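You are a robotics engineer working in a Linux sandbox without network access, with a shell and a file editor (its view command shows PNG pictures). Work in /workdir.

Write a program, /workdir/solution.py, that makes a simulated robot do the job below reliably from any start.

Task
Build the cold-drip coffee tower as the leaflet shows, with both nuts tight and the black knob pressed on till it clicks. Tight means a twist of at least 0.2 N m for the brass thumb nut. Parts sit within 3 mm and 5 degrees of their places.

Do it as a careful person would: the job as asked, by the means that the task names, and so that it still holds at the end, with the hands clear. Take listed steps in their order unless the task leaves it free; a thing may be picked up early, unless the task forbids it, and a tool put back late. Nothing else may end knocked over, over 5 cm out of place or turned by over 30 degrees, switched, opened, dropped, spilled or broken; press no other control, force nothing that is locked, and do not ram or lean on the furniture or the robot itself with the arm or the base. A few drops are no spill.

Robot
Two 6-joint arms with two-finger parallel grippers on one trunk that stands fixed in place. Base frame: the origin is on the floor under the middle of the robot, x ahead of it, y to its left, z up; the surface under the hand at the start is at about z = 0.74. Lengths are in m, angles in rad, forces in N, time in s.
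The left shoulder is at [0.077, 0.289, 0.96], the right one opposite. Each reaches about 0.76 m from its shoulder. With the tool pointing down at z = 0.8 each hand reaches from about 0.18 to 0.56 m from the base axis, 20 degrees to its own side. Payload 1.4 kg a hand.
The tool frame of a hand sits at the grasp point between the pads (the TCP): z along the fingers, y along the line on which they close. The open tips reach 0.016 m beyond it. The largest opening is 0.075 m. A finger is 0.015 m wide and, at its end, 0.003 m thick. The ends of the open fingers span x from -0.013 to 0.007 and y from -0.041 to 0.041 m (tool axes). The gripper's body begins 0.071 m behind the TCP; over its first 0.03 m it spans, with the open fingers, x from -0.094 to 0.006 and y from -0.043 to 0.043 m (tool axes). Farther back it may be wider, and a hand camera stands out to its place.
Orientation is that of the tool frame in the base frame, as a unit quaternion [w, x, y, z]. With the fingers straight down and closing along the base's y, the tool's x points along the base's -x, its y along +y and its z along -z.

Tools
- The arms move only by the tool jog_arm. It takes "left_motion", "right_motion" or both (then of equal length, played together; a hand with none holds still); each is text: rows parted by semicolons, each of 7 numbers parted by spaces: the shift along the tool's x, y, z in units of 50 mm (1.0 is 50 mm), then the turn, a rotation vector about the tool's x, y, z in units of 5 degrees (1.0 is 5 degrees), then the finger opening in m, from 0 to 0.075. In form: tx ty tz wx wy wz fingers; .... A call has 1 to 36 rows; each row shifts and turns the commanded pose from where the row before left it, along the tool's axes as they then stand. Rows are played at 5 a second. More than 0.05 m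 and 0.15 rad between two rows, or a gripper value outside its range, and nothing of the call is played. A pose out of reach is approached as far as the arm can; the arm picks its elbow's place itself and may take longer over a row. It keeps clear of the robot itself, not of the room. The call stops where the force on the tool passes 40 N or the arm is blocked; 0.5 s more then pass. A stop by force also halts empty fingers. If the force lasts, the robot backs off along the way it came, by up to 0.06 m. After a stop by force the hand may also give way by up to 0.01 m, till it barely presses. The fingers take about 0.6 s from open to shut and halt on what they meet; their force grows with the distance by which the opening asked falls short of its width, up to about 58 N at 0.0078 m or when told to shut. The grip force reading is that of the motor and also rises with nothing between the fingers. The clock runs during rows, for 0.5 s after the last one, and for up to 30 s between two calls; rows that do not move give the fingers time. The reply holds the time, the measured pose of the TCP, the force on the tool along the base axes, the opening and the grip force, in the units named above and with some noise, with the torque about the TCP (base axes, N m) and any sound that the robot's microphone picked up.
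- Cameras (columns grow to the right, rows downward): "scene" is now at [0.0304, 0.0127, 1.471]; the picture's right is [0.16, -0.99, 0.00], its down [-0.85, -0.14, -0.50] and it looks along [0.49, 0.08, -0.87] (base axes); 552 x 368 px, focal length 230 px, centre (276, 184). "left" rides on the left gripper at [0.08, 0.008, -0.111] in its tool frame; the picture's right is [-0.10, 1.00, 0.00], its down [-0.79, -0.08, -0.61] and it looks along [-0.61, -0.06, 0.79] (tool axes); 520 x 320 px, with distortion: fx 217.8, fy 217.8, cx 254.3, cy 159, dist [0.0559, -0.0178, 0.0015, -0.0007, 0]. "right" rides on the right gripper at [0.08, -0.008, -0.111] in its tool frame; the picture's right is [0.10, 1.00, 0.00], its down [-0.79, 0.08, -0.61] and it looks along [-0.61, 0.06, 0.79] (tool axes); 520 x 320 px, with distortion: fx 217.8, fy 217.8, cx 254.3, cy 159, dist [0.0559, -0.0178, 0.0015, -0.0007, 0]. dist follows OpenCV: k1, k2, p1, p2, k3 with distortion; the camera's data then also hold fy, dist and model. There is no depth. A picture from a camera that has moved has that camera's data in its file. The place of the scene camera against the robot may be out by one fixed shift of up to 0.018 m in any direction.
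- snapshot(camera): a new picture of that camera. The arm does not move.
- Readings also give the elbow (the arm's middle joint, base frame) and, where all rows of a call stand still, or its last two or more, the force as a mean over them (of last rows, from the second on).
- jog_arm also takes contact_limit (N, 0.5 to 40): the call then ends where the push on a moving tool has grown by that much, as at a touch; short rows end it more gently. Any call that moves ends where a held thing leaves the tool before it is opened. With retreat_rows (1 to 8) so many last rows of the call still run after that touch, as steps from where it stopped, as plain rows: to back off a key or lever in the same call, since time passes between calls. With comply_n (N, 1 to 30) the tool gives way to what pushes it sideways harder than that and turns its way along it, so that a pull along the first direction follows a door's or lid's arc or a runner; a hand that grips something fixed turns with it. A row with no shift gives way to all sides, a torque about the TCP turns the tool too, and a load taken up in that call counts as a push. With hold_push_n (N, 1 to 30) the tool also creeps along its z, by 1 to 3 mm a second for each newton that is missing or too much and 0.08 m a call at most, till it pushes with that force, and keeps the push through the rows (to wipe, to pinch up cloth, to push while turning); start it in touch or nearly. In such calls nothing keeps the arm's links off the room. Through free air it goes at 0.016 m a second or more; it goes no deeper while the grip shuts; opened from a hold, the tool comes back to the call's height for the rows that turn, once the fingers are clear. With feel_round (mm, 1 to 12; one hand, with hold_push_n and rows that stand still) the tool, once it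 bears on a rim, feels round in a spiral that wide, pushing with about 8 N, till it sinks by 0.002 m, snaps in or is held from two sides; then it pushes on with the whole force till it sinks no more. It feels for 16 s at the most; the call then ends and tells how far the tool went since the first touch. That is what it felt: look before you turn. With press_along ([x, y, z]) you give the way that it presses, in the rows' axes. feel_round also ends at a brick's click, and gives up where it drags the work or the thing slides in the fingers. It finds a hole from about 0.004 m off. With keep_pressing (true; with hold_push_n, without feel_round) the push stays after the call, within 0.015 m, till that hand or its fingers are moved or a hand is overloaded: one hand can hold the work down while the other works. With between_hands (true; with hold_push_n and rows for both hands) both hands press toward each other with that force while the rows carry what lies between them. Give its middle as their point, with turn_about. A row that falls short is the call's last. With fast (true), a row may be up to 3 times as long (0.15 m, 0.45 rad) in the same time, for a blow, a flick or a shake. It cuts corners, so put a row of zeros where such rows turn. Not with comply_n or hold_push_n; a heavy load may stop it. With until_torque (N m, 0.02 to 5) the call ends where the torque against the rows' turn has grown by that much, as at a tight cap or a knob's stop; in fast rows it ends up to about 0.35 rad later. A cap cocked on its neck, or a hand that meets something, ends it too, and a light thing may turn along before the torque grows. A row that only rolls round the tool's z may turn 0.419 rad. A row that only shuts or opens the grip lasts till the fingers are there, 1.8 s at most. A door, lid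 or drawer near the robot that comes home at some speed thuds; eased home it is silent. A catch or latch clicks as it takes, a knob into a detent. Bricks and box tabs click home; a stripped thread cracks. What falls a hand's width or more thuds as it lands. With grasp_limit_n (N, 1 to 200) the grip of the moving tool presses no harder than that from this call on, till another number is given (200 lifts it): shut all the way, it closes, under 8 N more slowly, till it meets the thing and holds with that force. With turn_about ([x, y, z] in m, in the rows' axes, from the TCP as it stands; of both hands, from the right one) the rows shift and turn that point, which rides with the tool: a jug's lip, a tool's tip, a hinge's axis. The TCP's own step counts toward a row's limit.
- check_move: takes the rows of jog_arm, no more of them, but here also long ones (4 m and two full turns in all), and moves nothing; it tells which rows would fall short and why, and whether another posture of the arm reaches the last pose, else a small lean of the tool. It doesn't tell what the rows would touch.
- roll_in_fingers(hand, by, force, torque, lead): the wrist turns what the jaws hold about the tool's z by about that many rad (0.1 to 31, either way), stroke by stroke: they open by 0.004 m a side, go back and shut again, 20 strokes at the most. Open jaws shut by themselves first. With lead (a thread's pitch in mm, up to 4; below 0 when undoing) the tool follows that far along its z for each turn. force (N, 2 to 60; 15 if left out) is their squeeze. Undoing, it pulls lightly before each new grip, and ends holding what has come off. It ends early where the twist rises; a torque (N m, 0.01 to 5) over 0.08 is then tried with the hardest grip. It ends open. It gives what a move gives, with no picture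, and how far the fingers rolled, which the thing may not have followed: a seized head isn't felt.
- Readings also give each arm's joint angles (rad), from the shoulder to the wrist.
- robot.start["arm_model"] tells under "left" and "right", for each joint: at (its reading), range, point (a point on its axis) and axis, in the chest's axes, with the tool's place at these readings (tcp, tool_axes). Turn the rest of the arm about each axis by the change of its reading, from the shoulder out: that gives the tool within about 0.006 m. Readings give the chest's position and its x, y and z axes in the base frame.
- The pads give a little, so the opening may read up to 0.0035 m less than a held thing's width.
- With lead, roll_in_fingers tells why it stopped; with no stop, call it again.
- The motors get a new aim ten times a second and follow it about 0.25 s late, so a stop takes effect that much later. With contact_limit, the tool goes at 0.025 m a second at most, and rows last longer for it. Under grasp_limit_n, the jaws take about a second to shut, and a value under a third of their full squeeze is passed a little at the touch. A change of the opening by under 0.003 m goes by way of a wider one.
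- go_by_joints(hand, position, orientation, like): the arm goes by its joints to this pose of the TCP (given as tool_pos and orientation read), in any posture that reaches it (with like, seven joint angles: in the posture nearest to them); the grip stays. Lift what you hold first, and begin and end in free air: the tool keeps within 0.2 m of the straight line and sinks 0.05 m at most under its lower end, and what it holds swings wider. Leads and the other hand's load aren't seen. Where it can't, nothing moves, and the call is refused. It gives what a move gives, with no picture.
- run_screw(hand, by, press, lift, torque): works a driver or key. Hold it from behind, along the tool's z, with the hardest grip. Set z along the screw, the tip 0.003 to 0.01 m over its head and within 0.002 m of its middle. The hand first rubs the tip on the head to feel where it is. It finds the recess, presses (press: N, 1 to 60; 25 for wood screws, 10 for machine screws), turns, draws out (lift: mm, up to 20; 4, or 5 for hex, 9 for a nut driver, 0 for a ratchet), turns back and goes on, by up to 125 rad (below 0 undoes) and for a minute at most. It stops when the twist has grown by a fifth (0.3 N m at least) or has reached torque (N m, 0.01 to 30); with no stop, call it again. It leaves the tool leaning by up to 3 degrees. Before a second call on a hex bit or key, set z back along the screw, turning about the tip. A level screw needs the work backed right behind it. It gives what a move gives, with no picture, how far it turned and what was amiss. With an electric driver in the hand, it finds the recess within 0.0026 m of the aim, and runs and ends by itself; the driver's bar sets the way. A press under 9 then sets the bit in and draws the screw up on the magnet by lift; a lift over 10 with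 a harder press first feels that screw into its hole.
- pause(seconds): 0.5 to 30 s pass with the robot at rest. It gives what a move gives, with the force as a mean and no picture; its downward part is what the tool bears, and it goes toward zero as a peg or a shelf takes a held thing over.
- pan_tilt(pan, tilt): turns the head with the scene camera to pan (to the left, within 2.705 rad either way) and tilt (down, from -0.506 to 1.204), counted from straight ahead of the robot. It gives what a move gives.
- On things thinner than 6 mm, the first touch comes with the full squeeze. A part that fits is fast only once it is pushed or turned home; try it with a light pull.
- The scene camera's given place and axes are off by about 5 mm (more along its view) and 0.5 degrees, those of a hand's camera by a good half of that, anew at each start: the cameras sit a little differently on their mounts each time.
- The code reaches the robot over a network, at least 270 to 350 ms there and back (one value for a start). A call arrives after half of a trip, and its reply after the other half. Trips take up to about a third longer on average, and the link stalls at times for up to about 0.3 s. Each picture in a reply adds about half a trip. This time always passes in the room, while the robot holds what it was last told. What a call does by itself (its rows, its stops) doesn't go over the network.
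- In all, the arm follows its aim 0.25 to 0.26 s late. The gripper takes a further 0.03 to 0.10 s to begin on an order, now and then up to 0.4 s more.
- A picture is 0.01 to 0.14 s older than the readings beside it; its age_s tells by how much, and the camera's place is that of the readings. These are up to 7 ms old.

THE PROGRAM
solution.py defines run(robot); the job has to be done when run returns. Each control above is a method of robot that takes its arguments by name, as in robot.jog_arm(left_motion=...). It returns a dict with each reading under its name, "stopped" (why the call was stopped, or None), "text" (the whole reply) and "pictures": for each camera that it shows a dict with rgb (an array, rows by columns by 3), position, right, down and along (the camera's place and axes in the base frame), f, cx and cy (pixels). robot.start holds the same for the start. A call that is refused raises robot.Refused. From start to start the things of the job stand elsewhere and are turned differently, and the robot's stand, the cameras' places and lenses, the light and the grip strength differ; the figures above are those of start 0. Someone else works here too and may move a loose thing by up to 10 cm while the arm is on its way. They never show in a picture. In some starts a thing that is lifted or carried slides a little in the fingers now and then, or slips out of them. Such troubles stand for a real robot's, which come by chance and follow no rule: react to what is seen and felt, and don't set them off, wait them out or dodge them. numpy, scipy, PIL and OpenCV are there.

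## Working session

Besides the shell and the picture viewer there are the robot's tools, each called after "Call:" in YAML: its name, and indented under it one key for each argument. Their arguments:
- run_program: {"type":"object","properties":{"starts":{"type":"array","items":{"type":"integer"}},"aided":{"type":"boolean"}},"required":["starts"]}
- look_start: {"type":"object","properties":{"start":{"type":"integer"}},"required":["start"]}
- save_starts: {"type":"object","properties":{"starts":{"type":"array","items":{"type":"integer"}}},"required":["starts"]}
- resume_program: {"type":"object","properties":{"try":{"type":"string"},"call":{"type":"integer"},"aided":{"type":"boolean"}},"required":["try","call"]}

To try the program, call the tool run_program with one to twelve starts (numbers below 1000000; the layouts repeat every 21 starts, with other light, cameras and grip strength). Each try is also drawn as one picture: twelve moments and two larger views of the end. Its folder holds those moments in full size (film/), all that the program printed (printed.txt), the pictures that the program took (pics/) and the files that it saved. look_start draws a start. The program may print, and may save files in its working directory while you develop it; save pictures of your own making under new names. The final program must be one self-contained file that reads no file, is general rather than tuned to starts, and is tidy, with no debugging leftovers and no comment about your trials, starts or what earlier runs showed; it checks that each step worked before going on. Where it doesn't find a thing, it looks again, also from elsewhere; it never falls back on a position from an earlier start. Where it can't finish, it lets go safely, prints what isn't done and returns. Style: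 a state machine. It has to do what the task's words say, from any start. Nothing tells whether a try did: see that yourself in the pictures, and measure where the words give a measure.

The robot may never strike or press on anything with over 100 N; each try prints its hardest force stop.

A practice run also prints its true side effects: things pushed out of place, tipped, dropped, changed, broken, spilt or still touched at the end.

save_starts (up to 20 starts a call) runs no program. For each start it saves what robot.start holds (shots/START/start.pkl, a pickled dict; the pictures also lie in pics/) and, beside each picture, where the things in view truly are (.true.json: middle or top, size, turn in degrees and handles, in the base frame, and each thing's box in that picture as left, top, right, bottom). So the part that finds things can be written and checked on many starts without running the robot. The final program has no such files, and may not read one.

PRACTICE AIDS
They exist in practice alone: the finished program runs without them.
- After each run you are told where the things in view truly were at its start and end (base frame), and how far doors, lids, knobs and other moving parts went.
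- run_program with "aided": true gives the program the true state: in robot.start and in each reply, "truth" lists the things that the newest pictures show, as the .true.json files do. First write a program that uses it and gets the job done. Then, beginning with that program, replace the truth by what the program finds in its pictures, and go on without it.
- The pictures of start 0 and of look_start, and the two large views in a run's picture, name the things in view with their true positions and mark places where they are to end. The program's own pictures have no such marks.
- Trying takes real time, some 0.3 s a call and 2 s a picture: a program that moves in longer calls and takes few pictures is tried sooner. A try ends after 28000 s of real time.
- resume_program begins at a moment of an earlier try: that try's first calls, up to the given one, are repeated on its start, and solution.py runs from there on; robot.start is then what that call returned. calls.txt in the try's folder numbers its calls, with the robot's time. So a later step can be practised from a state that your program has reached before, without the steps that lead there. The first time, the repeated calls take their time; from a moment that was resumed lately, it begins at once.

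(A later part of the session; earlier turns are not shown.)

```bash
cd /workdir; cat src/h_arm.py
```

```text
# ---------------------------------------------------------------- driving an arm

STIFFNESS = np.array([80.0, 80, 80, 10, 10, 10])
LEAD = np.array([0, 0, 0, 0.7, 0.7, 0.7])
OPEN = 0.075


class Friction:
    """Learns for each joint the middle and the half width of the band in which its aim does not move it."""

    def __init__(self, hand):
        self.hand, self.x = hand, np.c_[[0, -2, -3, -1, 0, 0], [8, 18, 16, 15, 13.5, 13.5]] * 1e-3
        self.P = np.tile(np.diag([0.004, 0.002]) ** 2, (6, 1, 1))

    def drag(self, q):
        """The band of the shoulder and of the elbow widens with the weight that they bear."""
        return np.array([1, 0.33, 0.42, 1, 1, 1]) + np.array([0, 0.12, 0.115, 0, 0, 0]) * abs(gravity_torque(self.hand, q))

    def aim(self, q, sense=0):
        return q + self.x[:, 0] + sense * self.drag(q) * self.x[:, 1]

    def forget(self, middle):
        self.P[:, 0, 0] += np.square(middle)
        self.P[:, 1, 1] += np.square(middle / 5)

    def learn(self, q, sense, short):
        """Takes in how far the joints stopped short after going in this sense."""
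        H = np.c_[abs(sense), sense * self.drag(q)]
        PH = np.einsum("nij,nj->ni", self.P, H)
        gain = PH / ((H * PH).sum(1, keepdims=True) + 0.0027 ** 2)
        self.x += gain * np.clip(short, -0.02, 0.02)[:, None]
        self.P -= gain[:, :, None] * PH[:, None, :]


class Arm:
    """Takes one arm through true poses of its tool, aiming each joint ahead by what its friction holds back."""

    def __init__(self, robot, world, hand):
        self.robot, self.world, self.hand = robot, world, hand
        self.command, self.friction = self.q, Friction(hand)
        self.opening, self.reply, self.heard = OPEN, robot.start, ""

    @property
    def q(self):
        return self.world.arms[self.hand].q

    @property
    def tool(self):
        return self.world.tool(self.hand)

    @property
    def width(self):
        return self.world.arms[self.hand].opening

    @property
    def held(self):
        return next((body for body in self.world.present() if body.parent == self.hand), None)

    def reading(self, name):
        return np.array(self.reply[f"{self.hand}_{name}"])

    def shape(self, opening=None):
        return Hand(self.world, self.hand, self.width if opening is None else opening, self.held)

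    def play(self, aims, openings=None, **options):
        """Sends joint aims as rows."""
        openings = np.broadcast_to(self.opening if openings is None else openings, len(aims))
        rows = []
        for aim_, opening in zip(aims, openings):
            before, after = forward(self.hand, self.command), forward(self.hand, aim_)
            count = int(max(norm(after.p - before.p) / 0.048, norm(rotvec(before.R.T @ after.R)) / 0.145)) + 1
            for pose in blend(before, after, np.arange(1, count + 1) / count):
                step = before.inverse() @ pose
                rows.append(" ".join(f"{x:.6f}" for x in (*step.p / 0.05, *rotvec(step.R) / (5 * DEG), opening)))
                before = pose
            self.command = aim_
        self.opening = openings[-1]
        for first in range(0, len(rows), 36):
            self.reply = self.robot.jog_arm(**{self.hand + "_motion": ";".join(rows[first:first + 36])}, **options)
            self.world.read(self.reply)
            self.heard += self.reply["text"]
            if self.reply["stopped"]:
                self.command = self.q
                raise Trouble(f"the {self.hand} arm {self.reply['stopped']}")
            if "out of reach" in self.reply["text"]:
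                self.anchor()
                raise Trouble(f"the {self.hand} arm fell short")

    def anchor(self):
        """Sets the commanded pose outright, since rows only add to it."""
        self.command = self.q
        tool = forward(self.hand, self.q)
        self.reply = self.robot.go_by_joints(hand=self.hand, position=tool.p.tolist(), like=np.insert(self.q, 2, 0).tolist(),
                                             orientation=np.roll(Rotation.from_matrix(tool.R).as_quat(), 1).tolist())
        self.world.read(self.reply)

    def aims(self, path):
        """Aims that draw the joints along a path of readings, and the sense in which each joint went last."""
        path = np.asarray(path)
        path = path + LEAD * np.diff(path, axis=0, append=path[-1:])
        at, sense, out = self.q, np.zeros(6), []
        for q in path:
            moves = (abs(q - at) > 0.0012) | ((q - at) * sense > 0)
            sense, at = np.where(moves, np.sign(q - at), sense), np.where(moves, q, at)
            out.append(self.friction.aim(at, sense))
        return out, sense, at

    def drive(self, path):
        """Follows joint readings through free air, one a row, and leaves the joints at ease."""
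        self.friction.forget(0.0006 + 0.008 * min(norm(path[-1] - self.q), 0.8))
        aims, sense, end = self.aims(path)
        self.play(aims + [aims[-1]] * 2 + [self.friction.aim(end)])
        note("DRIVE", self.hand, self.held and self.held.kind, *sense.astype(int), *(aims[-1] - self.q) / MM, *(end - self.q) / MM, *self.q)
        if way(forward(self.hand, end), forward(self.hand, self.q)) > 0.018:
            raise Trouble(f"the {self.hand} arm is held back")
        self.friction.learn(self.q, sense, end - self.q)

    def press(self, path, point, force, rest=3):
        """Follows joint readings while a force at a point builds up."""
        aims, load = self.aims(path)[0], self.load(point, force)
        self.play([aim_ + load * min((i + 1) / 3, 1) for i, aim_ in enumerate(aims + aims[-1:] * rest)])

    def load(self, point, force, torque=(0, 0, 0)):
        """The joints' offsets that exert a force at a point and a torque."""
        return jacobian(self.hand, self.q, point).T @ np.r_[force, torque] / STIFFNESS

    def readings(self, poses):
        path = self.world.readings_for(self.hand, poses)
        if joint_room(path).min() < -0.1:
            raise Trouble(f"the {self.hand} arm cannot reach that far")
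        return path

    def line(self, *poses, pace=0.006):
        """Joint readings along straight ways through the poses, pace metres apart."""
        corners = [self.tool, *poses]
        return self.readings(join([blend(a, b, np.linspace(0, 1, int(way(a, b) / pace) + 2)[1:])
                                   for a, b in zip(corners, corners[1:])]))

    def glide(self, *poses, pace=0.006):
        self.drive(self.line(*poses, pace=pace))

    def trim(self, point, shift, swing=None):
        """Steps of the shoulder and the wrist alone that shift a point, and perhaps swing the tool about the vertical."""
        joints, rows = ([1, 3, 4], [0, 1, 2]) if swing is None else ([1, 3, 4, 5], [0, 1, 2, 5])
        J, steps = jacobian(self.hand, self.q, point)[np.ix_(rows, joints)], np.zeros(6)
        steps[joints] = np.linalg.solve(J.T @ J + 1e-4 * np.eye(len(joints)), J.T @ np.r_[shift, swing or 0][:len(rows)])
        return steps

    def travel(self, goal, short_of=0.0):
        """Goes to the pose by a clear route, slowing down at corners and where it is narrow.

        It halts where the clearance falls below short_of for good, and gives the poses that are left.
        """
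        room, hand = Room(self.world, self.hand), self.shape()
        corners = room.route(self.tool, goal, hand)
        if corners is None:
            raise Trouble(f"no clear route for the {self.hand} arm")
        rows = []
        for a, b in zip(corners, corners[1:]):
            shares = np.linspace(0, 1, int(way(a, b) / 0.005) + 2)
            gap = room.gap(blend(a, b, shares), hand)
            gap = np.min([np.roll(np.pad(gap, 3, "edge"), shift)[3:-3] for shift in range(-3, 4)], 0)
            pace = np.minimum(np.clip(1.1 * gap, 0.006, 0.03), 0.008 + 0.6 * way(a, b) * np.minimum(shares, 1 - shares))
            time = np.r_[0, np.cumsum(np.diff(shares) * way(a, b) / pace[1:])]
            rows.append(blend(a, b, np.interp(np.linspace(0, time[-1], int(time[-1]) + 2)[1:], time, shares)))
        rows = join(rows)
        last = max(np.nonzero(room.gap(rows, hand) >= short_of)[0], default=0) if short_of else len(rows.p) - 1
        self.drive(self.readings(rows[:last + 1]))
        return rows[last:]

    def fingers(self, opening, force=None):
        """Sets the opening with the joints at ease."""
        options = {} if force is None else {"grasp_limit_n": force}
        self.play([self.friction.aim(self.q)] * 2, [self.opening, opening], **options)
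        for _ in range(2):
            if force is None and abs(self.width - opening) > 0.0006:
                self.play([self.command] * 2)
        if force is None and self.width < opening - 0.0025 < OPEN - 0.0025:
            self.play([self.command], self.width - 0.001)
```

```bash
cd /workdir; cat src/e_world.py
```

```text
# ---------------------------------------------------------------- the estimate of robot and parts

ORIGIN = np.array([0.4, 0.1, 0.85])
Q_MIDDLE = np.array([0.3, 0.2, 1.9, 0.7, 1.57, 0.0])
LOCAL_ERROR = 1.0e-3
ARM_SPREAD = np.concatenate([
    [0.035] * 6,                                # zero of each joint
    [0.005] * 6,                                # sag for each N m of load
    [0.006] * 6,                                # scale of each joint
    [0.002, 0.001, 0.001, 0.001, 0.002, 0.002],  # play
    [LOCAL_ERROR] * 6,                          # what is left, alike in nearby postures
    [0.004] * 3, [0.008, 0.008, 0.001],         # the arm's foot
    [0.0025] * 3, [0.004] * 3])                 # the camera's mount
ARM_SIZE = len(ARM_SPREAD)
LOCAL, FOOT, MOUNT = slice(24, 30), slice(30, 36), slice(36, 42)
SCENE_SPREAD = [0.012] * 3 + [0.008] * 3
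BODY_SLOTS = 24


def spread(flat, height, tilt, yaw):
    return np.array([flat, flat, height, tilt, tilt, yaw])


def twist_map(R, point):
    """Turns a shift and a turn about point, both along the axes R, into a twist about ORIGIN."""
    return np.block([[R, np.cross(point - ORIGIN, R.T).T], [np.zeros((3, 3)), R]])


class Body:
    """A part with its pose in the frame of its parent: the room (None), another body or a hand."""

    def __init__(self, kind, pieces, slot=None, parent=None, pose=Pose()):
        self.kind, self.pieces, self.slot, self.parent, self.pose = kind, pieces, slot, parent, pose
        self.known, self.built = slot is None, False
        self.round = kind not in ("base", "shelf", "rack", "leaflet")


class Joints:
    """One arm's newest readings."""

    def __init__(self, hand):
        self.q, self.play, self.opening, self.mount = None, np.zeros(6), 0.075, None
        self.fingers = [Body("finger", finger_pieces(side, "slider" if side == SIDE[hand] else "plain"), parent=hand)
                        for side in (1, -1)]
        self.palm = Body("palm", hand_pieces(hand), parent=hand)

    def set_opening(self, opening):
        self.opening = opening
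        for side, finger in zip((1, -1), self.fingers):
            finger.pose = Pose((0, side * opening / 2, 0))


class Sighting:
    """The visible outline of one body in one view."""

    def __init__(self, world, view, body):
        self.body, self.view = body, view
        pose = world.pose(body)
        X, tangent, normal = view.outline(body.pieces, pose)
        placed = pose.outward(X + 3e-4 * normal)
        keep = view.shows(placed)
        keep[keep] = ~view.hidden(placed[keep], world.seen_through(body, view))
        self.X, self.tangent = X[keep], tangent[keep]
        self.share = keep.mean() if len(keep) else 0
        self.fit = 0.0

    def place(self, world):
        pose = world.pose(self.body)
        X = pose.outward(self.X)
        self.uv, self.normal = self.view.project(X), self.view.normals(X, self.tangent @ pose.R.T)
        J = self.view.pixel_jacobian(X)
        self.motion = np.concatenate([J, np.cross((X - ORIGIN)[:, None], J)], 2)
        return self

    def relate(self, world):
        """Adds how body and camera move against each other with each entry of the state."""
        self.relative = world.twist(self.body) - world.camera_twist(self.view)
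        return self.place(world)

    def measure(self, reach):
        """Information on the twist between body and camera, less what a slightly wrong shape could explain."""
        offset, clear = self.view.nearest_edge(self.uv, self.normal, reach)
        self.fit = float(np.mean(np.minimum(1.5 * clear, 1) * np.exp(-0.5 * (offset / 0.8) ** 2)))
        weight = clear / (1 + (offset / (0.6 * reach)) ** 2) ** 2 / 0.5 ** 2
        rows = np.einsum("ni,nij->nj", self.normal, self.motion)
        outward = np.sign(((self.uv - self.uv.mean(0)) * self.normal).sum(1))
        rows = np.c_[rows, 0.12 * self.normal, 0.2 * outward, 0.12 * MM * rows[:, :3]]
        A, b = rows.T @ (rows * weight[:, None]), rows.T @ (weight * offset)
        gain = A[:6, 6:] @ np.linalg.inv(A[6:, 6:] + np.eye(6))
        return A[:6, :6] - gain @ A[6:, :6], b[:6] - gain @ b[6:]


class World:
    """An iterated Kalman filter over both arms' errors, the cameras' mounts and the poses of the parts."""

    def __init__(self, start):
        self.rng = np.random.default_rng(0)
        self.offset = {"left": 0, "right": ARM_SIZE, "scene": 2 * ARM_SIZE}
        self.x = np.zeros(2 * ARM_SIZE + 6)
        self.P = np.diag(np.r_[ARM_SPREAD, ARM_SPREAD, SCENE_SPREAD, np.full(6 * BODY_SLOTS, 1e-6)] ** 2)
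        self.bodies, self.table = [], None
        self.arms = {hand: Joints(hand) for hand in SIDE}
        self.read(start)
        for hand, arm in self.arms.items():
            arm.mount = forward(hand, arm.q).inverse() @ View(hand, start["pictures"][hand]).given

    # -- readings

    def read(self, reply):
        for hand, arm in self.arms.items():
            q = np.delete(reply[hand + "_joint angles"], 2)
            tool = forward(hand, q)
            J = jacobian(hand, q, tool.p)[:3]
            miss = np.array(reply[hand + "_tool_pos"]) - tool.p
            self.move_joints(hand, q + J.T @ np.linalg.solve(J @ J.T + 0.01 * np.eye(3), miss))
            arm.set_opening(reply[hand + "_opening"])

    def move_joints(self, hand, q):
        arm = self.arms[hand]
        step = 0 * q if arm.q is None else q - arm.q
        arm.q, arm.play = q, np.clip(arm.play + step / 0.003, -1, 1)
        way = norm(step)
        self.fade(hand, np.exp(-way / 0.4 - min(way, 0.01) * 5))

    def fade(self, hand, keep):
        """Lets the arm's local error forget its past."""
        i = np.arange(ARM_SIZE)[LOCAL] + self.offset[hand]
        self.x[i] *= keep
        self.P[i] *= keep
        self.P[:, i] *= keep
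        self.P[i, i] += (1 - keep ** 2) * LOCAL_ERROR ** 2

    # -- poses

    def errors(self, hand):
        return self.x[self.offset[hand]:self.offset[hand] + ARM_SIZE]

    def joint_terms(self, hand, q):
        return np.stack([1 + 0 * q, gravity_torque(hand, q), q - Q_MIDDLE, self.arms[hand].play + 0 * q, 1 + 0 * q], -2)

    def joint_error(self, hand, q):
        return (self.joint_terms(hand, q) * self.errors(hand)[:30].reshape(5, 6)).sum(-2)

    def foot(self, hand):
        shift, R = self.errors(hand)[FOOT][:3], rot(self.errors(hand)[FOOT][3:])
        return Pose(shoulder(hand) + shift - R @ shoulder(hand), R)

    def tool(self, hand, q=None):
        """Where the tool truly is at these readings."""
        q = self.arms[hand].q if q is None else q
        return self.foot(hand) @ forward(hand, q + self.joint_error(hand, q))

    def readings_for(self, hand, tool):
        """The joint readings at which the tool is truly at this pose."""
        true = inverse(hand, self.foot(hand).inverse() @ tool)
        return true - self.joint_error(hand, true - self.errors(hand)[:6])

    def pose(self, frame):
        if frame is None:
            return Pose()
        return self.tool(frame) if isinstance(frame, str) else self.pose(frame.parent) @ frame.pose

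    def twist(self, frame):
        """How the frame moves with each entry of the state."""
        if frame is None:
            return np.zeros((6, len(self.P)))
        if isinstance(frame, str):
            T, q, at = self.twist(None), self.arms[frame].q, self.offset[frame]
            T[:, at:at + 30] = np.hstack([jacobian(frame, q + self.joint_error(frame, q), ORIGIN) * term
                                          for term in self.joint_terms(frame, q)])
            T[:, at + 30:at + 36] = twist_map(np.eye(3), shoulder(frame))
            return T
        T = self.twist(frame.parent)
        if frame.slot is not None:
            T[:, frame.slot:frame.slot + 6] = twist_map(self.pose(frame.parent).R, self.pose(frame).p)
        return T

    def camera_pose(self, camera, given=None):
        if camera == "scene":
            return Pose(given.p + self.x[-6:-3], rot(self.x[-3:]) @ given.R)
        return self.tool(camera) @ self.mount(camera)

    def mount(self, hand):
        error, nominal = self.errors(hand)[MOUNT], self.arms[hand].mount
        return Pose(nominal.p + error[:3], rot(error[3:]) @ nominal.R)

    def camera_twist(self, view):
        scene = view.camera == "scene"
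        T, at = self.twist(None if scene else view.camera), self.offset[view.camera] + (0 if scene else MOUNT.start)
        T[:, at:at + 6] = twist_map(np.eye(3) if scene else self.tool(view.camera).R, view.pose.p)
        return T

    def doubt(self, body, other, point):
        """Standard deviations along the room's axes of a point on one frame against another frame."""
        rows = np.c_[np.eye(3), np.cross(np.eye(3), point - ORIGIN).T] @ (self.twist(body) - self.twist(other))
        return np.sqrt(np.diag(rows @ self.P @ rows.T))

    # -- parts

    def add(self, kind):
        self.bodies.append(Body(kind, SHAPES[kind], len(self.x) + 6 * len(self.bodies)))
        return self.bodies[-1]

    def put(self, body, parent, pose, sigma):
        """Forgets where the body was and starts it anew."""
        body.parent, body.pose, body.known = parent, pose, True
        i = slice(body.slot, body.slot + 6)
        self.P[i] = self.P[:, i] = 0
        self.P[i, i] = np.diag(np.square(sigma))

    def loosen(self, body, sigma):
        """Allows for the body having moved by about sigma."""
        i = np.arange(body.slot, body.slot + 6)
        self.P[i, i] += np.square(sigma)

    def save(self):
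        return self.x.copy(), self.P.copy(), [(body.parent, body.pose, body.known) for body in self.bodies]

    def restore(self, saved):
        self.x, self.P = saved[0].copy(), saved[1].copy()
        for body, state in zip(self.bodies, saved[2]):
            body.parent, body.pose, body.known = state

    def of_kind(self, kind):
        return [body for body in self.bodies if body.kind == kind]

    def present(self):
        return [body for body in self.bodies
                if body.known and (not isinstance(body.parent, Body) or body.parent.known)]

    def seen_through(self, body, view):
        """The bodies that do not cover this one."""
        if body.kind == "finger":
            return [*self.arms[view.camera].fingers, self.arms[view.camera].palm]
        return [other for other in self.bodies if (body.kind, other.kind) in (("filter", "amber"), ("needle", "flask"))]

    def robot_pieces(self, hand):
        arm = self.arms[hand]
        out = [(hand, Limb(*limb), self.foot(hand)) for limb in arm_limbs(hand, arm.q + self.joint_error(hand, arm.q))]
        return out + self.pieces(arm.fingers + [arm.palm])

    def pieces(self, bodies):
        poses = [self.pose(body) for body in bodies]
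        return [(body, piece, pose) for body, pose in zip(bodies, poses) for piece in body.pieces if piece.solid]

    def stage(self, view):
        """Gives the view its camera's pose and all that can cover something in it."""
        view.pose = self.camera_pose(view.camera, view.given)
        view.occluders = [(None, PLATE, Pose())] + self.pieces(self.present())
        for hand in SIDE:
            pieces = self.robot_pieces(hand)
            view.occluders += [entry for entry in pieces if hand != view.camera or not isinstance(entry[1], Limb)]

    def restage(self, view):
        """The same for a view that was taken before the arms last moved."""
        now = self.posture()
        self.set_posture(view.posture)
        self.stage(view)
        self.set_posture(now)

    def posture(self):
        return {hand: (arm.q, arm.opening) for hand, arm in self.arms.items()}

    def set_posture(self, posture):
        for hand, (q, opening) in posture.items():
            self.arms[hand].q = q
            self.arms[hand].set_opening(opening)

    def view(self, camera, picture):
        """A view of a new picture, whose camera data give the joints more finely than the readings do."""
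        view = View(camera, picture)
        if camera in SIDE:
            self.move_joints(camera, inverse(camera, view.given @ self.arms[camera].mount.inverse()))
        view.posture = self.posture()
        return view

    # -- fitting a picture

    def nudge(self, step, view):
        self.x += step[:len(self.x)]
        for body in self.bodies:
            own = step[body.slot:body.slot + 6]
            body.pose = Pose(body.pose.p + own[:3], rot(own[3:]) @ body.pose.R)
        view.pose = self.camera_pose(view.camera, view.given)

    def sightings(self, view, only=None):
        self.stage(view)
        bodies = only or self.present() + self.bare_fingers(view.camera)
        found = [Sighting(self, view, body) for body in bodies if self.in_front(view, body)]
        return [sighting for sighting in found if len(sighting.X) >= 10]

    def bare_fingers(self, camera):
        """The fingers show where the camera sits on the hand, when they are well open and empty."""
        bare = camera in SIDE and self.arms[camera].opening > 0.06 and all(b.parent != camera for b in self.bodies)
        return self.arms[camera].fingers if bare else []

    def in_front(self, view, body):
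        x, y, z = view.pose.inward(self.pose(body).p)
        room = 0.25 if body.kind in ("base", "leaflet") else 0.12
        return z > -room / 2 and abs(x) < 1.3 * z + 1.5 * room and abs(y) < 0.9 * z + 1.5 * room

    def search(self, view, sightings, root):
        """Tries many states along the directions that blur these outlines most.

        root is a square root of the covariance. Returns the best step, and root without those directions.
        """
        for sighting in sightings:
            sighting.relate(self)
        count = sum(len(sighting.X) for sighting in sightings)
        every = count // 350 + 1
        motion = np.vstack([s.motion[::every].reshape(-1, 6) @ (s.relative @ root) for s in sightings])
        _, size, ways = np.linalg.svd(motion, full_matrices=False)
        size = size / np.sqrt(len(motion) / 2)
        if size[0] < 0.9:
            return np.zeros(len(root)), root
        ways = ways[:min(7, (size > 0.5).sum())]
        size, motion = size[:len(ways)], (motion @ ways.T).astype(np.float32)
        uv, normal = (np.vstack([getattr(s, name)[::every] for s in sightings]) for name in ("uv", "normal"))
        best, width = np.zeros((1, len(ways))), np.ones(len(ways))
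        for blur in (4.0, 2.0, 2.0, 1.0, 1.0)[0 if size[0] > 6 else 1 if size[0] > 2 else 3:]:
            tries = best[self.rng.integers(len(best), size=900)] + self.rng.normal(size=(900, len(ways))) * width
            tries = np.vstack([best, tries])
            moved = uv.astype(np.float32) + (tries.astype(np.float32) @ motion.T).reshape(len(tries), -1, 2)
            score = 60 * view.edge_support(moved, normal, blur).mean(1) - 0.5 * (tries ** 2).sum(1)
            best, width = tries[np.argsort(-score)[:12]], np.minimum(0.6 * width, 0.9 * blur / size)
        return root @ ways.T @ best[0], root - root @ ways.T @ ways

    def see(self, view, only=None):
        """Corrects the state by one picture, and tells for each body in sight how well its outline fits."""
        total, root = np.zeros(len(self.P)), np.linalg.cholesky(self.P + 1e-13 * np.eye(len(self.P)))
        sightings = self.sightings(view, only)
        groups = [[s for s in sightings if s.body.kind == "finger"],
                  [s for s in sightings if s.body.kind != "finger" and s.body.parent not in SIDE]]
        for group in groups + [[s] for s in sorted(sightings, key=lambda s: -len(s.X)) if len(s.X) >= 20]:
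            if group:
                step, root = self.search(view, group, root)
                self.nudge(step, view)
                total += step
        if total.any():
            sightings = self.sightings(view, only)
        for reach, least in ((1.6, 0), (1.2, 0), (1.0, 0.3), (1.0, 0.4)):
            A, b = np.zeros_like(self.P), np.zeros(len(self.P))
            for sighting in sightings:
                sighting.relate(self)
                information, pull = sighting.measure(reach)
                if sighting.fit >= least:
                    A += sighting.relative.T @ information @ sighting.relative
                    b += sighting.relative.T @ pull
            posterior = np.linalg.solve(np.eye(len(A)) + self.P @ A, self.P)
            step = posterior @ (b + A @ total) - total
            self.nudge(step, view)
            total += step
        self.P = (posterior + posterior.T) / 2
        self.stage(view)
        return {sighting.body: sighting for sighting in sightings}
```

```bash
cd /workdir; cat src/f_find.py src/c_parts.py
```

```text
# ---------------------------------------------------------------- finding parts on the table

def ring(radius, height, count=10):
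    return [(radius * np.cos(a), radius * np.sin(a), height) for a in np.arange(count) * 2 * np.pi / count]


def lattice(xs, ys, height):
    return [(x, y, height) for x in xs for y in ys]


# Mean and spread of brightness, red against green and blue against green, all relative to the table's green.
COLOURS = {
    "green": ((0, 0, 0), (0.35, 0.04, 0.035)), "paper": ((0.55, 0.15, 0.04), (0.25, 0.04, 0.04)),
    "walnut": ((-0.31, 0.31, -0.02), (0.2, 0.07, 0.05)), "cherry": ((-0.24, 0.43, -0.11), (0.28, 0.08, 0.08)),
    "birch": ((0.16, 0.29, -0.19), (0.3, 0.06, 0.06)), "cork": ((0.02, 0.37, -0.29), (0.2, 0.04, 0.05)),
    "brass": ((0.08, 0.33, -0.48), (0.3, 0.06, 0.19)), "black": ((-0.6, 0.14, 0.09), (0.22, 0.05, 0.04)),
    "amber": ((-0.16, 0.48, -0.29), (0.2, 0.11, 0.11)), "blue": ((0.05, -0.11, 0.31), (0.25, 0.08, 0.09)),
    "glass": ((0.18, -0.01, 0.05), (0.2, 0.04, 0.025)), "white": ((0.58, 0.13, 0.06), (0.16, 0.03, 0.025)),
    "steel": ((0.32, 0.1, 0.09), (0.18, 0.03, 0.025)), "ceramic": ((0.4, 0.16, 0.01), (0.2, 0.03, 0.025)),
}
# Where each part shows which colour, in the order in which the parts are sought.
PROBES = {
    "leaflet": [("paper", [(x, 0.577 * z, z) for x in range(-200, 201, 25) for z in (12, 60, 130)]),
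                ("green", lattice((-250, -240, -230, -220, 220, 230, 240, 250), (-5, 10), 0))],
    "base": [("walnut", lattice((-72, -48, 48, 72), (-38, -20, 20, 38), 18) + ring(18, 18, 4)), ("brass", ring(33, 22))],
    "rack": [("birch", lattice((-35, 0, 40, 68), (-36, 0, 36), 8)),
             ("cherry", [(x, y, z) for x, y in PEGS for z in (45, 70, 92)])],
    "shelf": [("walnut", lattice((-70, -48, -26, 26, 48, 70), (-22, 22), 9) + lattice((-44, -30, 30, 44), (0,), 9))],
    "flask": [("blue", ring(20, 30) + ring(20, 62))],
    "amber": [("amber", ring(17, 28) + ring(17, 54))],
    "cork": [("cork", ring(24, 9) + ring(11, 9, 5))],
    "lid": [("cherry", ring(24, 11) + ring(14, 11, 5))],
    "funnel": [("white", ring(23, 13))],
    "dish": [("steel", ring(20, 12))],
    "filter": [("ceramic", ring(16, 5))],
    "collar": [("black", ring(20, 14))],
    "nut": [("brass", ring(9, 11))],
    "knob": [("black", ring(6, 11, 5) + ring(6, 21, 5))],
    "carafe": [("glass", ring(20, 14) + ring(20, 44))],
}
GRID = 0.003
GRID_X, GRID_Y = np.arange(0.12, 0.84, GRID), np.arange(-0.36, 0.63, GRID)


def grid_points(height):
    return np.stack(np.broadcast_arrays(GRID_X[:, None], GRID_Y, TABLE_Z + height), -1)


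class Tones:
    """A view's colours against the table's green, where no known thing covers the table."""

    def __init__(self, view):
        self.view, self.spots, self.likeness = view, {}, {}
        columns, rows = np.meshgrid(np.arange(1, view.width, 3.0), np.arange(1, view.height, 3.0))
        lens = np.array([[view.focal, 0, view.centre[0]], [0, view.focal, view.centre[1]], [0, 0, 1]])
        rays = cv2.undistortPoints(np.stack([columns, rows], -1).reshape(-1, 1, 2), lens, view.dist)[:, 0]
        rays = np.c_[rays, np.ones(len(rays))] @ view.pose.R.T
        self.ground = view.pose.p + rays * ((TABLE_Z - view.pose.p[2]) / np.minimum(rays[:, 2:], -0.2))
        self.coarse = columns.shape
        self.mask()
        light = np.log(view.rgb.astype(np.float32) + 12)
        tones = light @ np.float32([[1 / 3, 1, 0], [1 / 3, -1, -1], [1 / 3, 0, 1]])
        middle = (abs(self.ground[:, :2] - [0.42, 0.15]) < [0.2, 0.3]).all(1)
        sample = tones[1::3, 1::3].reshape(-1, 3)[middle & (self.free[1::3, 1::3].ravel() > 0)]
        self.usable = len(sample) > 300
        if self.usable:
            greenness = -sample[:, 1] - 0.5 * sample[:, 2]
            self.tones = tones - np.median(sample[greenness > np.percentile(greenness, 55)], axis=0)

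    def mask(self):
        covered = self.view.hidden(self.ground).reshape(self.coarse).astype(np.uint8)
        covered = cv2.resize(cv2.dilate(covered, np.ones((2, 2))), None, fx=3, fy=3, interpolation=cv2.INTER_NEAREST)
        self.free = np.ones((self.view.height, self.view.width), np.float32)
        self.free[:len(covered), :covered.shape[1]] -= covered[:self.view.height, :self.view.width]

    def on_grid(self, colour, height):
        """How like the colour the grid's points at this height look, and which of them are in plain sight."""
        if colour not in self.likeness:
            mean, sigma = np.float32(COLOURS[colour])
            self.likeness[colour] = np.exp(-0.5 * (((self.tones - mean) / sigma) ** 2).sum(2))
        if height not in self.spots:
            X = grid_points(height * MM)
            self.spots[height] = np.where(self.view.shows(X)[..., None], self.view.project(X), -9).astype(np.float32)
        return np.stack([cv2.remap(layer, self.spots[height], None, cv2.INTER_LINEAR)
                         for layer in (self.likeness[colour] * self.free, self.free)], -1)


class Table:
    """The green table's rectangle. A wall rises from its left edge, and hides a strip of the green in its shade."""

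    SHADE = 0.015

    def __init__(self, green):
        green = cv2.morphologyEx(green.astype(np.uint8), cv2.MORPH_OPEN, np.ones((3, 3)))
        _, labels, stats, _ = cv2.connectedComponentsWithStats(cv2.dilate(green, np.ones((11, 11))))
        cells = grid_points(0)[(labels == 1 + stats[1:, 4].argmax()) & (green > 0), :2]
        centre, size, angle = cv2.minAreaRect(cells.astype(np.float32))
        quarter = round(angle / 90)
        self.pose, self.half = standing(*centre, (angle - 90 * quarter) * DEG), np.roll(size, quarter) / 2

    def inside(self, X):
        return (self.half - abs(self.pose.inward(X)[..., :2])).min(-1)

    def wall_gap(self, X):
        return self.half[1] + self.SHADE - self.pose.inward(X)[..., 1]


class Finder:
    """Seeks parts that stand on the table in some views: by colour over a grid, then by their outlines."""

    def __init__(self, world, views):
        self.world, self.views = world, views
        for view in views:
            world.restage(view)
        self.tones = [tones for tones in map(Tones, views) if tones.usable]

    def seen(self, colour, height):
        return sum((tones.on_grid(colour, height) for tones in self.tones),
                   np.zeros((len(GRID_X), len(GRID_Y), 2), np.float32))

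    def table(self):
        green = self.seen("green", 0)
        return Table(green[..., 0] > 0.15 + 0.3 * green[..., 1])

    def colour_peaks(self, kind, allowed, count):
        groups = [(self.seen(colour, z), np.array([p for p in points if p[2] == z]) * MM)
                  for colour, points in PROBES[kind] for z in {p[2] for p in points}]
        yaws = {"base": np.arange(0, 180, 10), "shelf": np.arange(0, 180, 10), "rack": np.arange(0, 360, 12),
                "leaflet": np.arange(-120, -59, 4)}.get(kind, np.zeros(1)) * DEG
        scores = []
        for yaw in yaws:
            total, probes = 0, 0
            for layer, points in groups:
                padded = np.pad(layer, ((90, 90), (90, 90), (0, 0)))
                for i, j in 90 + np.round(points @ turn(2, yaw).T / GRID).astype(int)[:, :2]:
                    total, probes = total + padded[i:i + len(GRID_X), j:j + len(GRID_Y)], probes + 1
            scores.append(total[..., 0] / (total[..., 1] + 0.25 * probes))
        score, best = np.max(scores, 0) * allowed, np.argmax(scores, 0)
        peaks = []
        while len(peaks) < count and score.max() > max([0.15] + [0.5 * peak for peak, _ in peaks]):
            i, j = np.unravel_index(score.argmax(), score.shape)
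            peaks.append((score[i, j], standing(GRID_X[i], GRID_Y[j], yaws[best[i, j]])))
            score[max(i - 4, 0):i + 5, max(j - 4, 0):j + 5] = 0
        return peaks

    def sightings(self, family):
        found = []
        for view in self.views:
            others, view.occluders = view.occluders, view.occluders + self.world.pieces(family)
            found += [Sighting(self.world, view, body) for body in family if self.world.in_front(view, body)]
            view.occluders = others
        return [sighting.place(self.world) for sighting in found if len(sighting.X) >= 8]

    def outline_fit(self, family, pose):
        """Shifts and turns the pose to where the outline fits best; gives the fit and that pose."""
        body = family[0]
        body.parent, body.pose = None, pose
        reach = 0.02 if body.kind == "leaflet" else 0.008
        swing = 0 if body.round else 0.06 if body.kind == "leaflet" else 0.12
        sightings = self.sightings(family)
        if not sightings:
            return 0, pose
        best = np.zeros(3)
        for blur, width in ((2.0, 1), (1.0, 0.35), (1.0, 0.12)):
            tries = best + self.world.rng.uniform(-1, 1, (300 if swing else 120, 3)) * [reach, reach, swing] * width
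            twists = (twist_map(np.eye(3), pose.p)[:, [0, 1, 5]] @ tries.T).astype(np.float32)
            score = 0
            for s in sightings:
                every = len(s.X) // 60 + 1
                moved = s.uv[::every] + np.moveaxis(s.motion[::every] @ twists, 2, 0)
                score = score + s.view.edge_support(moved, s.normal[::every], blur).sum(1)
            best = tries[np.argmax(score)]
        body.pose = standing(*(pose.p[:2] + best[:2]), pose.yaw + best[2])
        for sighting in sightings:
            sighting.place(self.world).measure(1.0)
        weights = np.array([min(len(s.X), 40) * s.share for s in sightings])
        return weights @ [s.fit for s in sightings] / (weights.sum() + 2), body.pose

    def find(self, body, allowed):
        """Puts the body where it is found among the allowed cells of the grid; tells whether it was."""
        family = [body] + [other for other in self.world.bodies if other.parent is body and other.known]
        before, allowed = (body.parent, body.pose), allowed.copy()
        for other in self.world.present():
            if other.parent is None:
                near = norm(grid_points(0) - other.pose.p) < other.pieces[0].bound + 0.03
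                X = other.pose.inward(grid_points(0.003)[near])
                allowed[near] &= np.min([piece.distance(X) for piece in other.pieces if piece.solid], 0) > 0.01
        tried = []
        for colour, pose in self.colour_peaks(body.kind, allowed, 5):
            for quarter in range(4 if body.kind == "rack" else 1):
                fit, found = self.outline_fit(family, standing(*pose.p[:2], pose.yaw + quarter * np.pi / 2))
                tried.append((fit * np.sqrt(colour), fit, colour, found))
        body.parent, body.pose = before
        score, fit, colour, pose = max(tried, key=lambda entry: entry[0], default=(0, 0, 0, None))
        self.log = ["%.2f %.2f %.2f" % t[:3] for t in sorted(tried, key=lambda t: -t[0])[:3]]
        if score < 0.2:
            return False
        self.world.put(body, None, pose, spread(0.01, 2e-4, 1e-3, 1e-3 if body.round else 0.05))
        for view in self.views:
            view.occluders = view.occluders + self.world.pieces(family)
        for tones in self.tones:
            tones.mask()
        return True


# ---------------------------------------------------------------- the parts and the robot's own body

ROD_X, ROD_TOP, BASE_TOP = 60, 234, 18
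PEGS = [(-24, -24), (24, -24), (-24, 24), (24, 24)]
SOCKET, SOCKET_TOP, RACK_TOP = (60.7, 0), 38, 8

SHAPES = {
    "base": [slab(158.5, 92.5, 7, 17.7, fitted="top"), slab(160, 92.5, 7, 16, fitted="foot"),
             slab(163, 95, 1.5, 5, fitted="foot"), Turned([(34.5, 18, 1), (34.5, 23, 1), (31, 23, 1), (31, 18, 1)]),
             *[Turned([(0, 18, -1), (4, 18, 0), (4, 231, 0), (2.5, ROD_TOP, 0), (0, ROD_TOP, -1)], (x, 0))
               for x in (-ROD_X, ROD_X)]],
    "cork": [Turned([(0, 0, -1), (29.8, 0, 0), (29.8, 9.2, 1), (0, 10, -1)])],
    "carafe": [Turned([(0, 0, -1), (29, 1, 1), (29, 57.5, 1), (26.5, 57.5, 0), (26.5, 4, -1), (0, 4, -1)])],
    "funnel": [Turned([(8, 0, -1), (24, 0, -1), (24, 6, -1), (28.7, 6, 1), (29, 14.5, 1), (25, 15, -1), (7.7, 3.3, 1),
                       (8, 0, -1)])],
    "pillar": [Turned([(4.6, 0, -1), (8.8, 0, 1), (8.8, 89.5, 1), (4.6, 89.8, 1), (4.6, 0, -1)])],
    "shelf": [slab(152, 58.4, 0, 9.8, holes=[(0, 19.2), (-ROD_X, 4.5), (ROD_X, 4.5)]), bore(19.2, 0, 9.8),
              bore(4.5, 0, 9.8, (-ROD_X, 0)), bore(4.5, 0, 9.8, (ROD_X, 0))],
    "collar": [Turned([(16, 0, -1), (18.5, 0, -1), (18.5, 7.8, -1), (24.8, 7.8, 1), (24.8, 15.7, 1), (16.6, 16, 1),
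                       (16, 0, -1)])],
    "amber": [Turned([(0, 0, -1), (12, 0, 1), (12, 16, -1), (26, 17.5, 1), (26, 65.5, 1), (23.7, 65.5, 0),
                      (23.7, 20, -1), (0, 20, -1)])],
    "filter": [Turned([(0, 0, -1), (21.4, 0, 0), (21.4, 5, 1), (3, 5, -1), (3, 31, -1), (5.8, 31, 0), (6, 42.5, 1),
                       (0, 43, -1)])],
    "dish": [Turned([(8, 0, -1), (21, 0, -1), (21, 5.3, -1), (25.7, 5.3, 1), (26, 13.5, 1), (22, 14, -1), (8.7, 2.7, 1),
                     (8, 0, -1)])],
    "flask": [Turned([(0, 0, -1), (12, 0, 1), (12, 16, -1), (29, 17, 1), (29, 77.5, 1), (26.8, 77.5, 0),
                      (26.8, 20, -1), (0, 20, -1)])],
    "lid": [Turned([(6, 0, -1), (24, 0, -1), (24, 5.2, -1), (29, 5.2, 0), (29, 11.8, 1), (6.2, 12.1, 1), (6, 0, -1)])],
    "nut": [Turned([(4, 0, -1), (8.2, 0, 1), (8.2, 3.3, -1), (12.8, 3.3, 1), (12.9, 12.3, 1), (3.9, 12.5, 1), (4, 0, -1)])],
    "knob": [Turned([(0, 0, -1), (8.4, 0, 1), (9.5, 6.3, 0), (11.7, 13.2, 0), (11.6, 22.8, 0), (8.6, 26.8, 0),
                     (4, 27.8, 0), (0, 28, -1)])],
    "needle": [Turned([(0, -25, -1), (2.5, -25, -1), (2.5, 0, -1), (7, 0, 0), (7, 4.5, 1), (3, 4.5, 0), (3, 54.5, 0),
                       (5.6, 54.5, 0), (5.6, 66, 1), (3.2, 66, 0), (3.2, 78, 0), (1.8, 80, 0), (0, 80, -1)])],
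    "rack": [slab(114.5, 84.5, 1, 7.5, (16.2, 0)),
             Turned([(0, RACK_TOP, -1), (8.5, RACK_TOP, 0), (8.5, SOCKET_TOP, 0), (0, SOCKET_TOP, -1)], SOCKET)],
    "leaflet": [Block([(x, y, z) for x in (-210.5, 210.5) for y, z in ((3, 0), (0, 4), (148, 260), (152, 0))],
                      [(1, 5), (1, 2), (5, 6), (2, 6)])],
}


def finger_section(z, far, near, thickness):
    return [(x, y, z) for x in (far, near) for y in (0, thickness)]


def mirrored(corners, side):
    return np.array(corners, float) * [1, side, 1]


FINGER_SECTIONS = [finger_section(16, -4, 7.5, 3), finger_section(0, -18, 8, 4.5), finger_section(-16, -28, 8.3, 7.5),
                   finger_section(-40, -48, 8.4, 18.5), finger_section(-51, -86, 8.5, 24.5),
                   finger_section(-67, -88, 8.5, 25.5)]
SLIDERS = {"slider": [(x, y, z) for x in (-2, 10) for y in (-35, 23) for z in (-66, -76)],
           "plain": [(x, y, z) for x in (-98, -86) for y in (-35, 23) for z in (-66, -76)]}
FINGER_WIRES = {
    "plain": [(-39.2, 0, -32.7), (-18.2, 0, -1.4), (-13.2, 0, 4.6), (-6.7, 0, 12.1), (8.5, 21.7, -53.3),
              (8.4, 7.3, -18.8), (8.1, 5.0, -9.6), (8.0, 2.5, 5.5), (7.1, 22.0, -64.7), (-4.4, 19.1, -66.7)],
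    "slider": [(-33.7, 0, -27.6), (-17.8, 0, 0.4), (-14.0, 0, 4.9), (-7.5, 0, 12.4), (8.3, 22.5, -53.9),
               (8.4, 7.7, -19.0), (8.1, 5.5, -9.8), (8.0, 2.8, 5.2), (6.6, 23.0, -55.5), (6.0, 23.5, -67.4),
               (9.7, -28.9, -66.4), (9.9, -12.9, -66.6), (8.3, -34.7, -75.3), (5.1, -35.0, -71.1)],
}
PALM = Block([(x, y, z) for x in (-94, 7) for y in (-43, 43) for z in (-71, -101)])
MOTOR = Limb(np.array([-0.044, 0, -0.11]), np.array([-0.044, 0, -0.18]), 0.033)
PLATE = Block([(x, y, z) for x in (-110, 155) for y in (-425, 425) for z in (780, 850)])
TRUNK = [PLATE, Limb(np.array([-0.01, 0, 0.85]), np.array([-0.01, 0, 1.4]), 0.04),
         *[Limb(shoulder(hand) - 0.1 * UP, shoulder(hand), 0.055) for hand in SIDE]]


def finger_pieces(side, kind):
    blocks = [a + b for a, b in zip(FINGER_SECTIONS, FINGER_SECTIONS[1:])] + [SLIDERS[kind]]
    return [Block(mirrored(corners, side)) for corners in blocks] + [Wires(mirrored(FINGER_WIRES[kind], side))]


def hand_pieces(hand):
    lens = np.array([0.08, 0.008 * SIDE[hand], -0.111])
    back = lens + [0.007, 0, -0.009]
    return [PALM, MOTOR, Limb(back - [0, 0.001, 0], back + [0, 0.001, 0], 0.021),
            Limb(back, np.array([0, 0, -0.12]), 0.01)]


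def arm_limbs(hand, q):
    """Capsules (a, b, radius) around the upper arm, the forearm and the wrist with its motors."""
    _, points, axes = chain(hand, q)
    base, elbow, wrist, neck = (points[..., i, :] for i in (1, 2, 3, 4))
    across, outward = axes[..., 3, :], SIDE[hand] * axes[..., 4, :]
    knee = elbow + 0.05 * np.cross(unit(wrist - elbow), across)
    motor = neck + 0.062 * outward
    return [(base, elbow, 0.055), (elbow, knee, 0.055), (knee, wrist + 0.1 * (knee - wrist), 0.046),
            (wrist - 0.02 * across, wrist + 0.02 * across, 0.036), (wrist, neck, 0.036),
            (motor, motor + 0.3 * (wrist - neck), 0.042), (wrist, motor, 0.036)]
```

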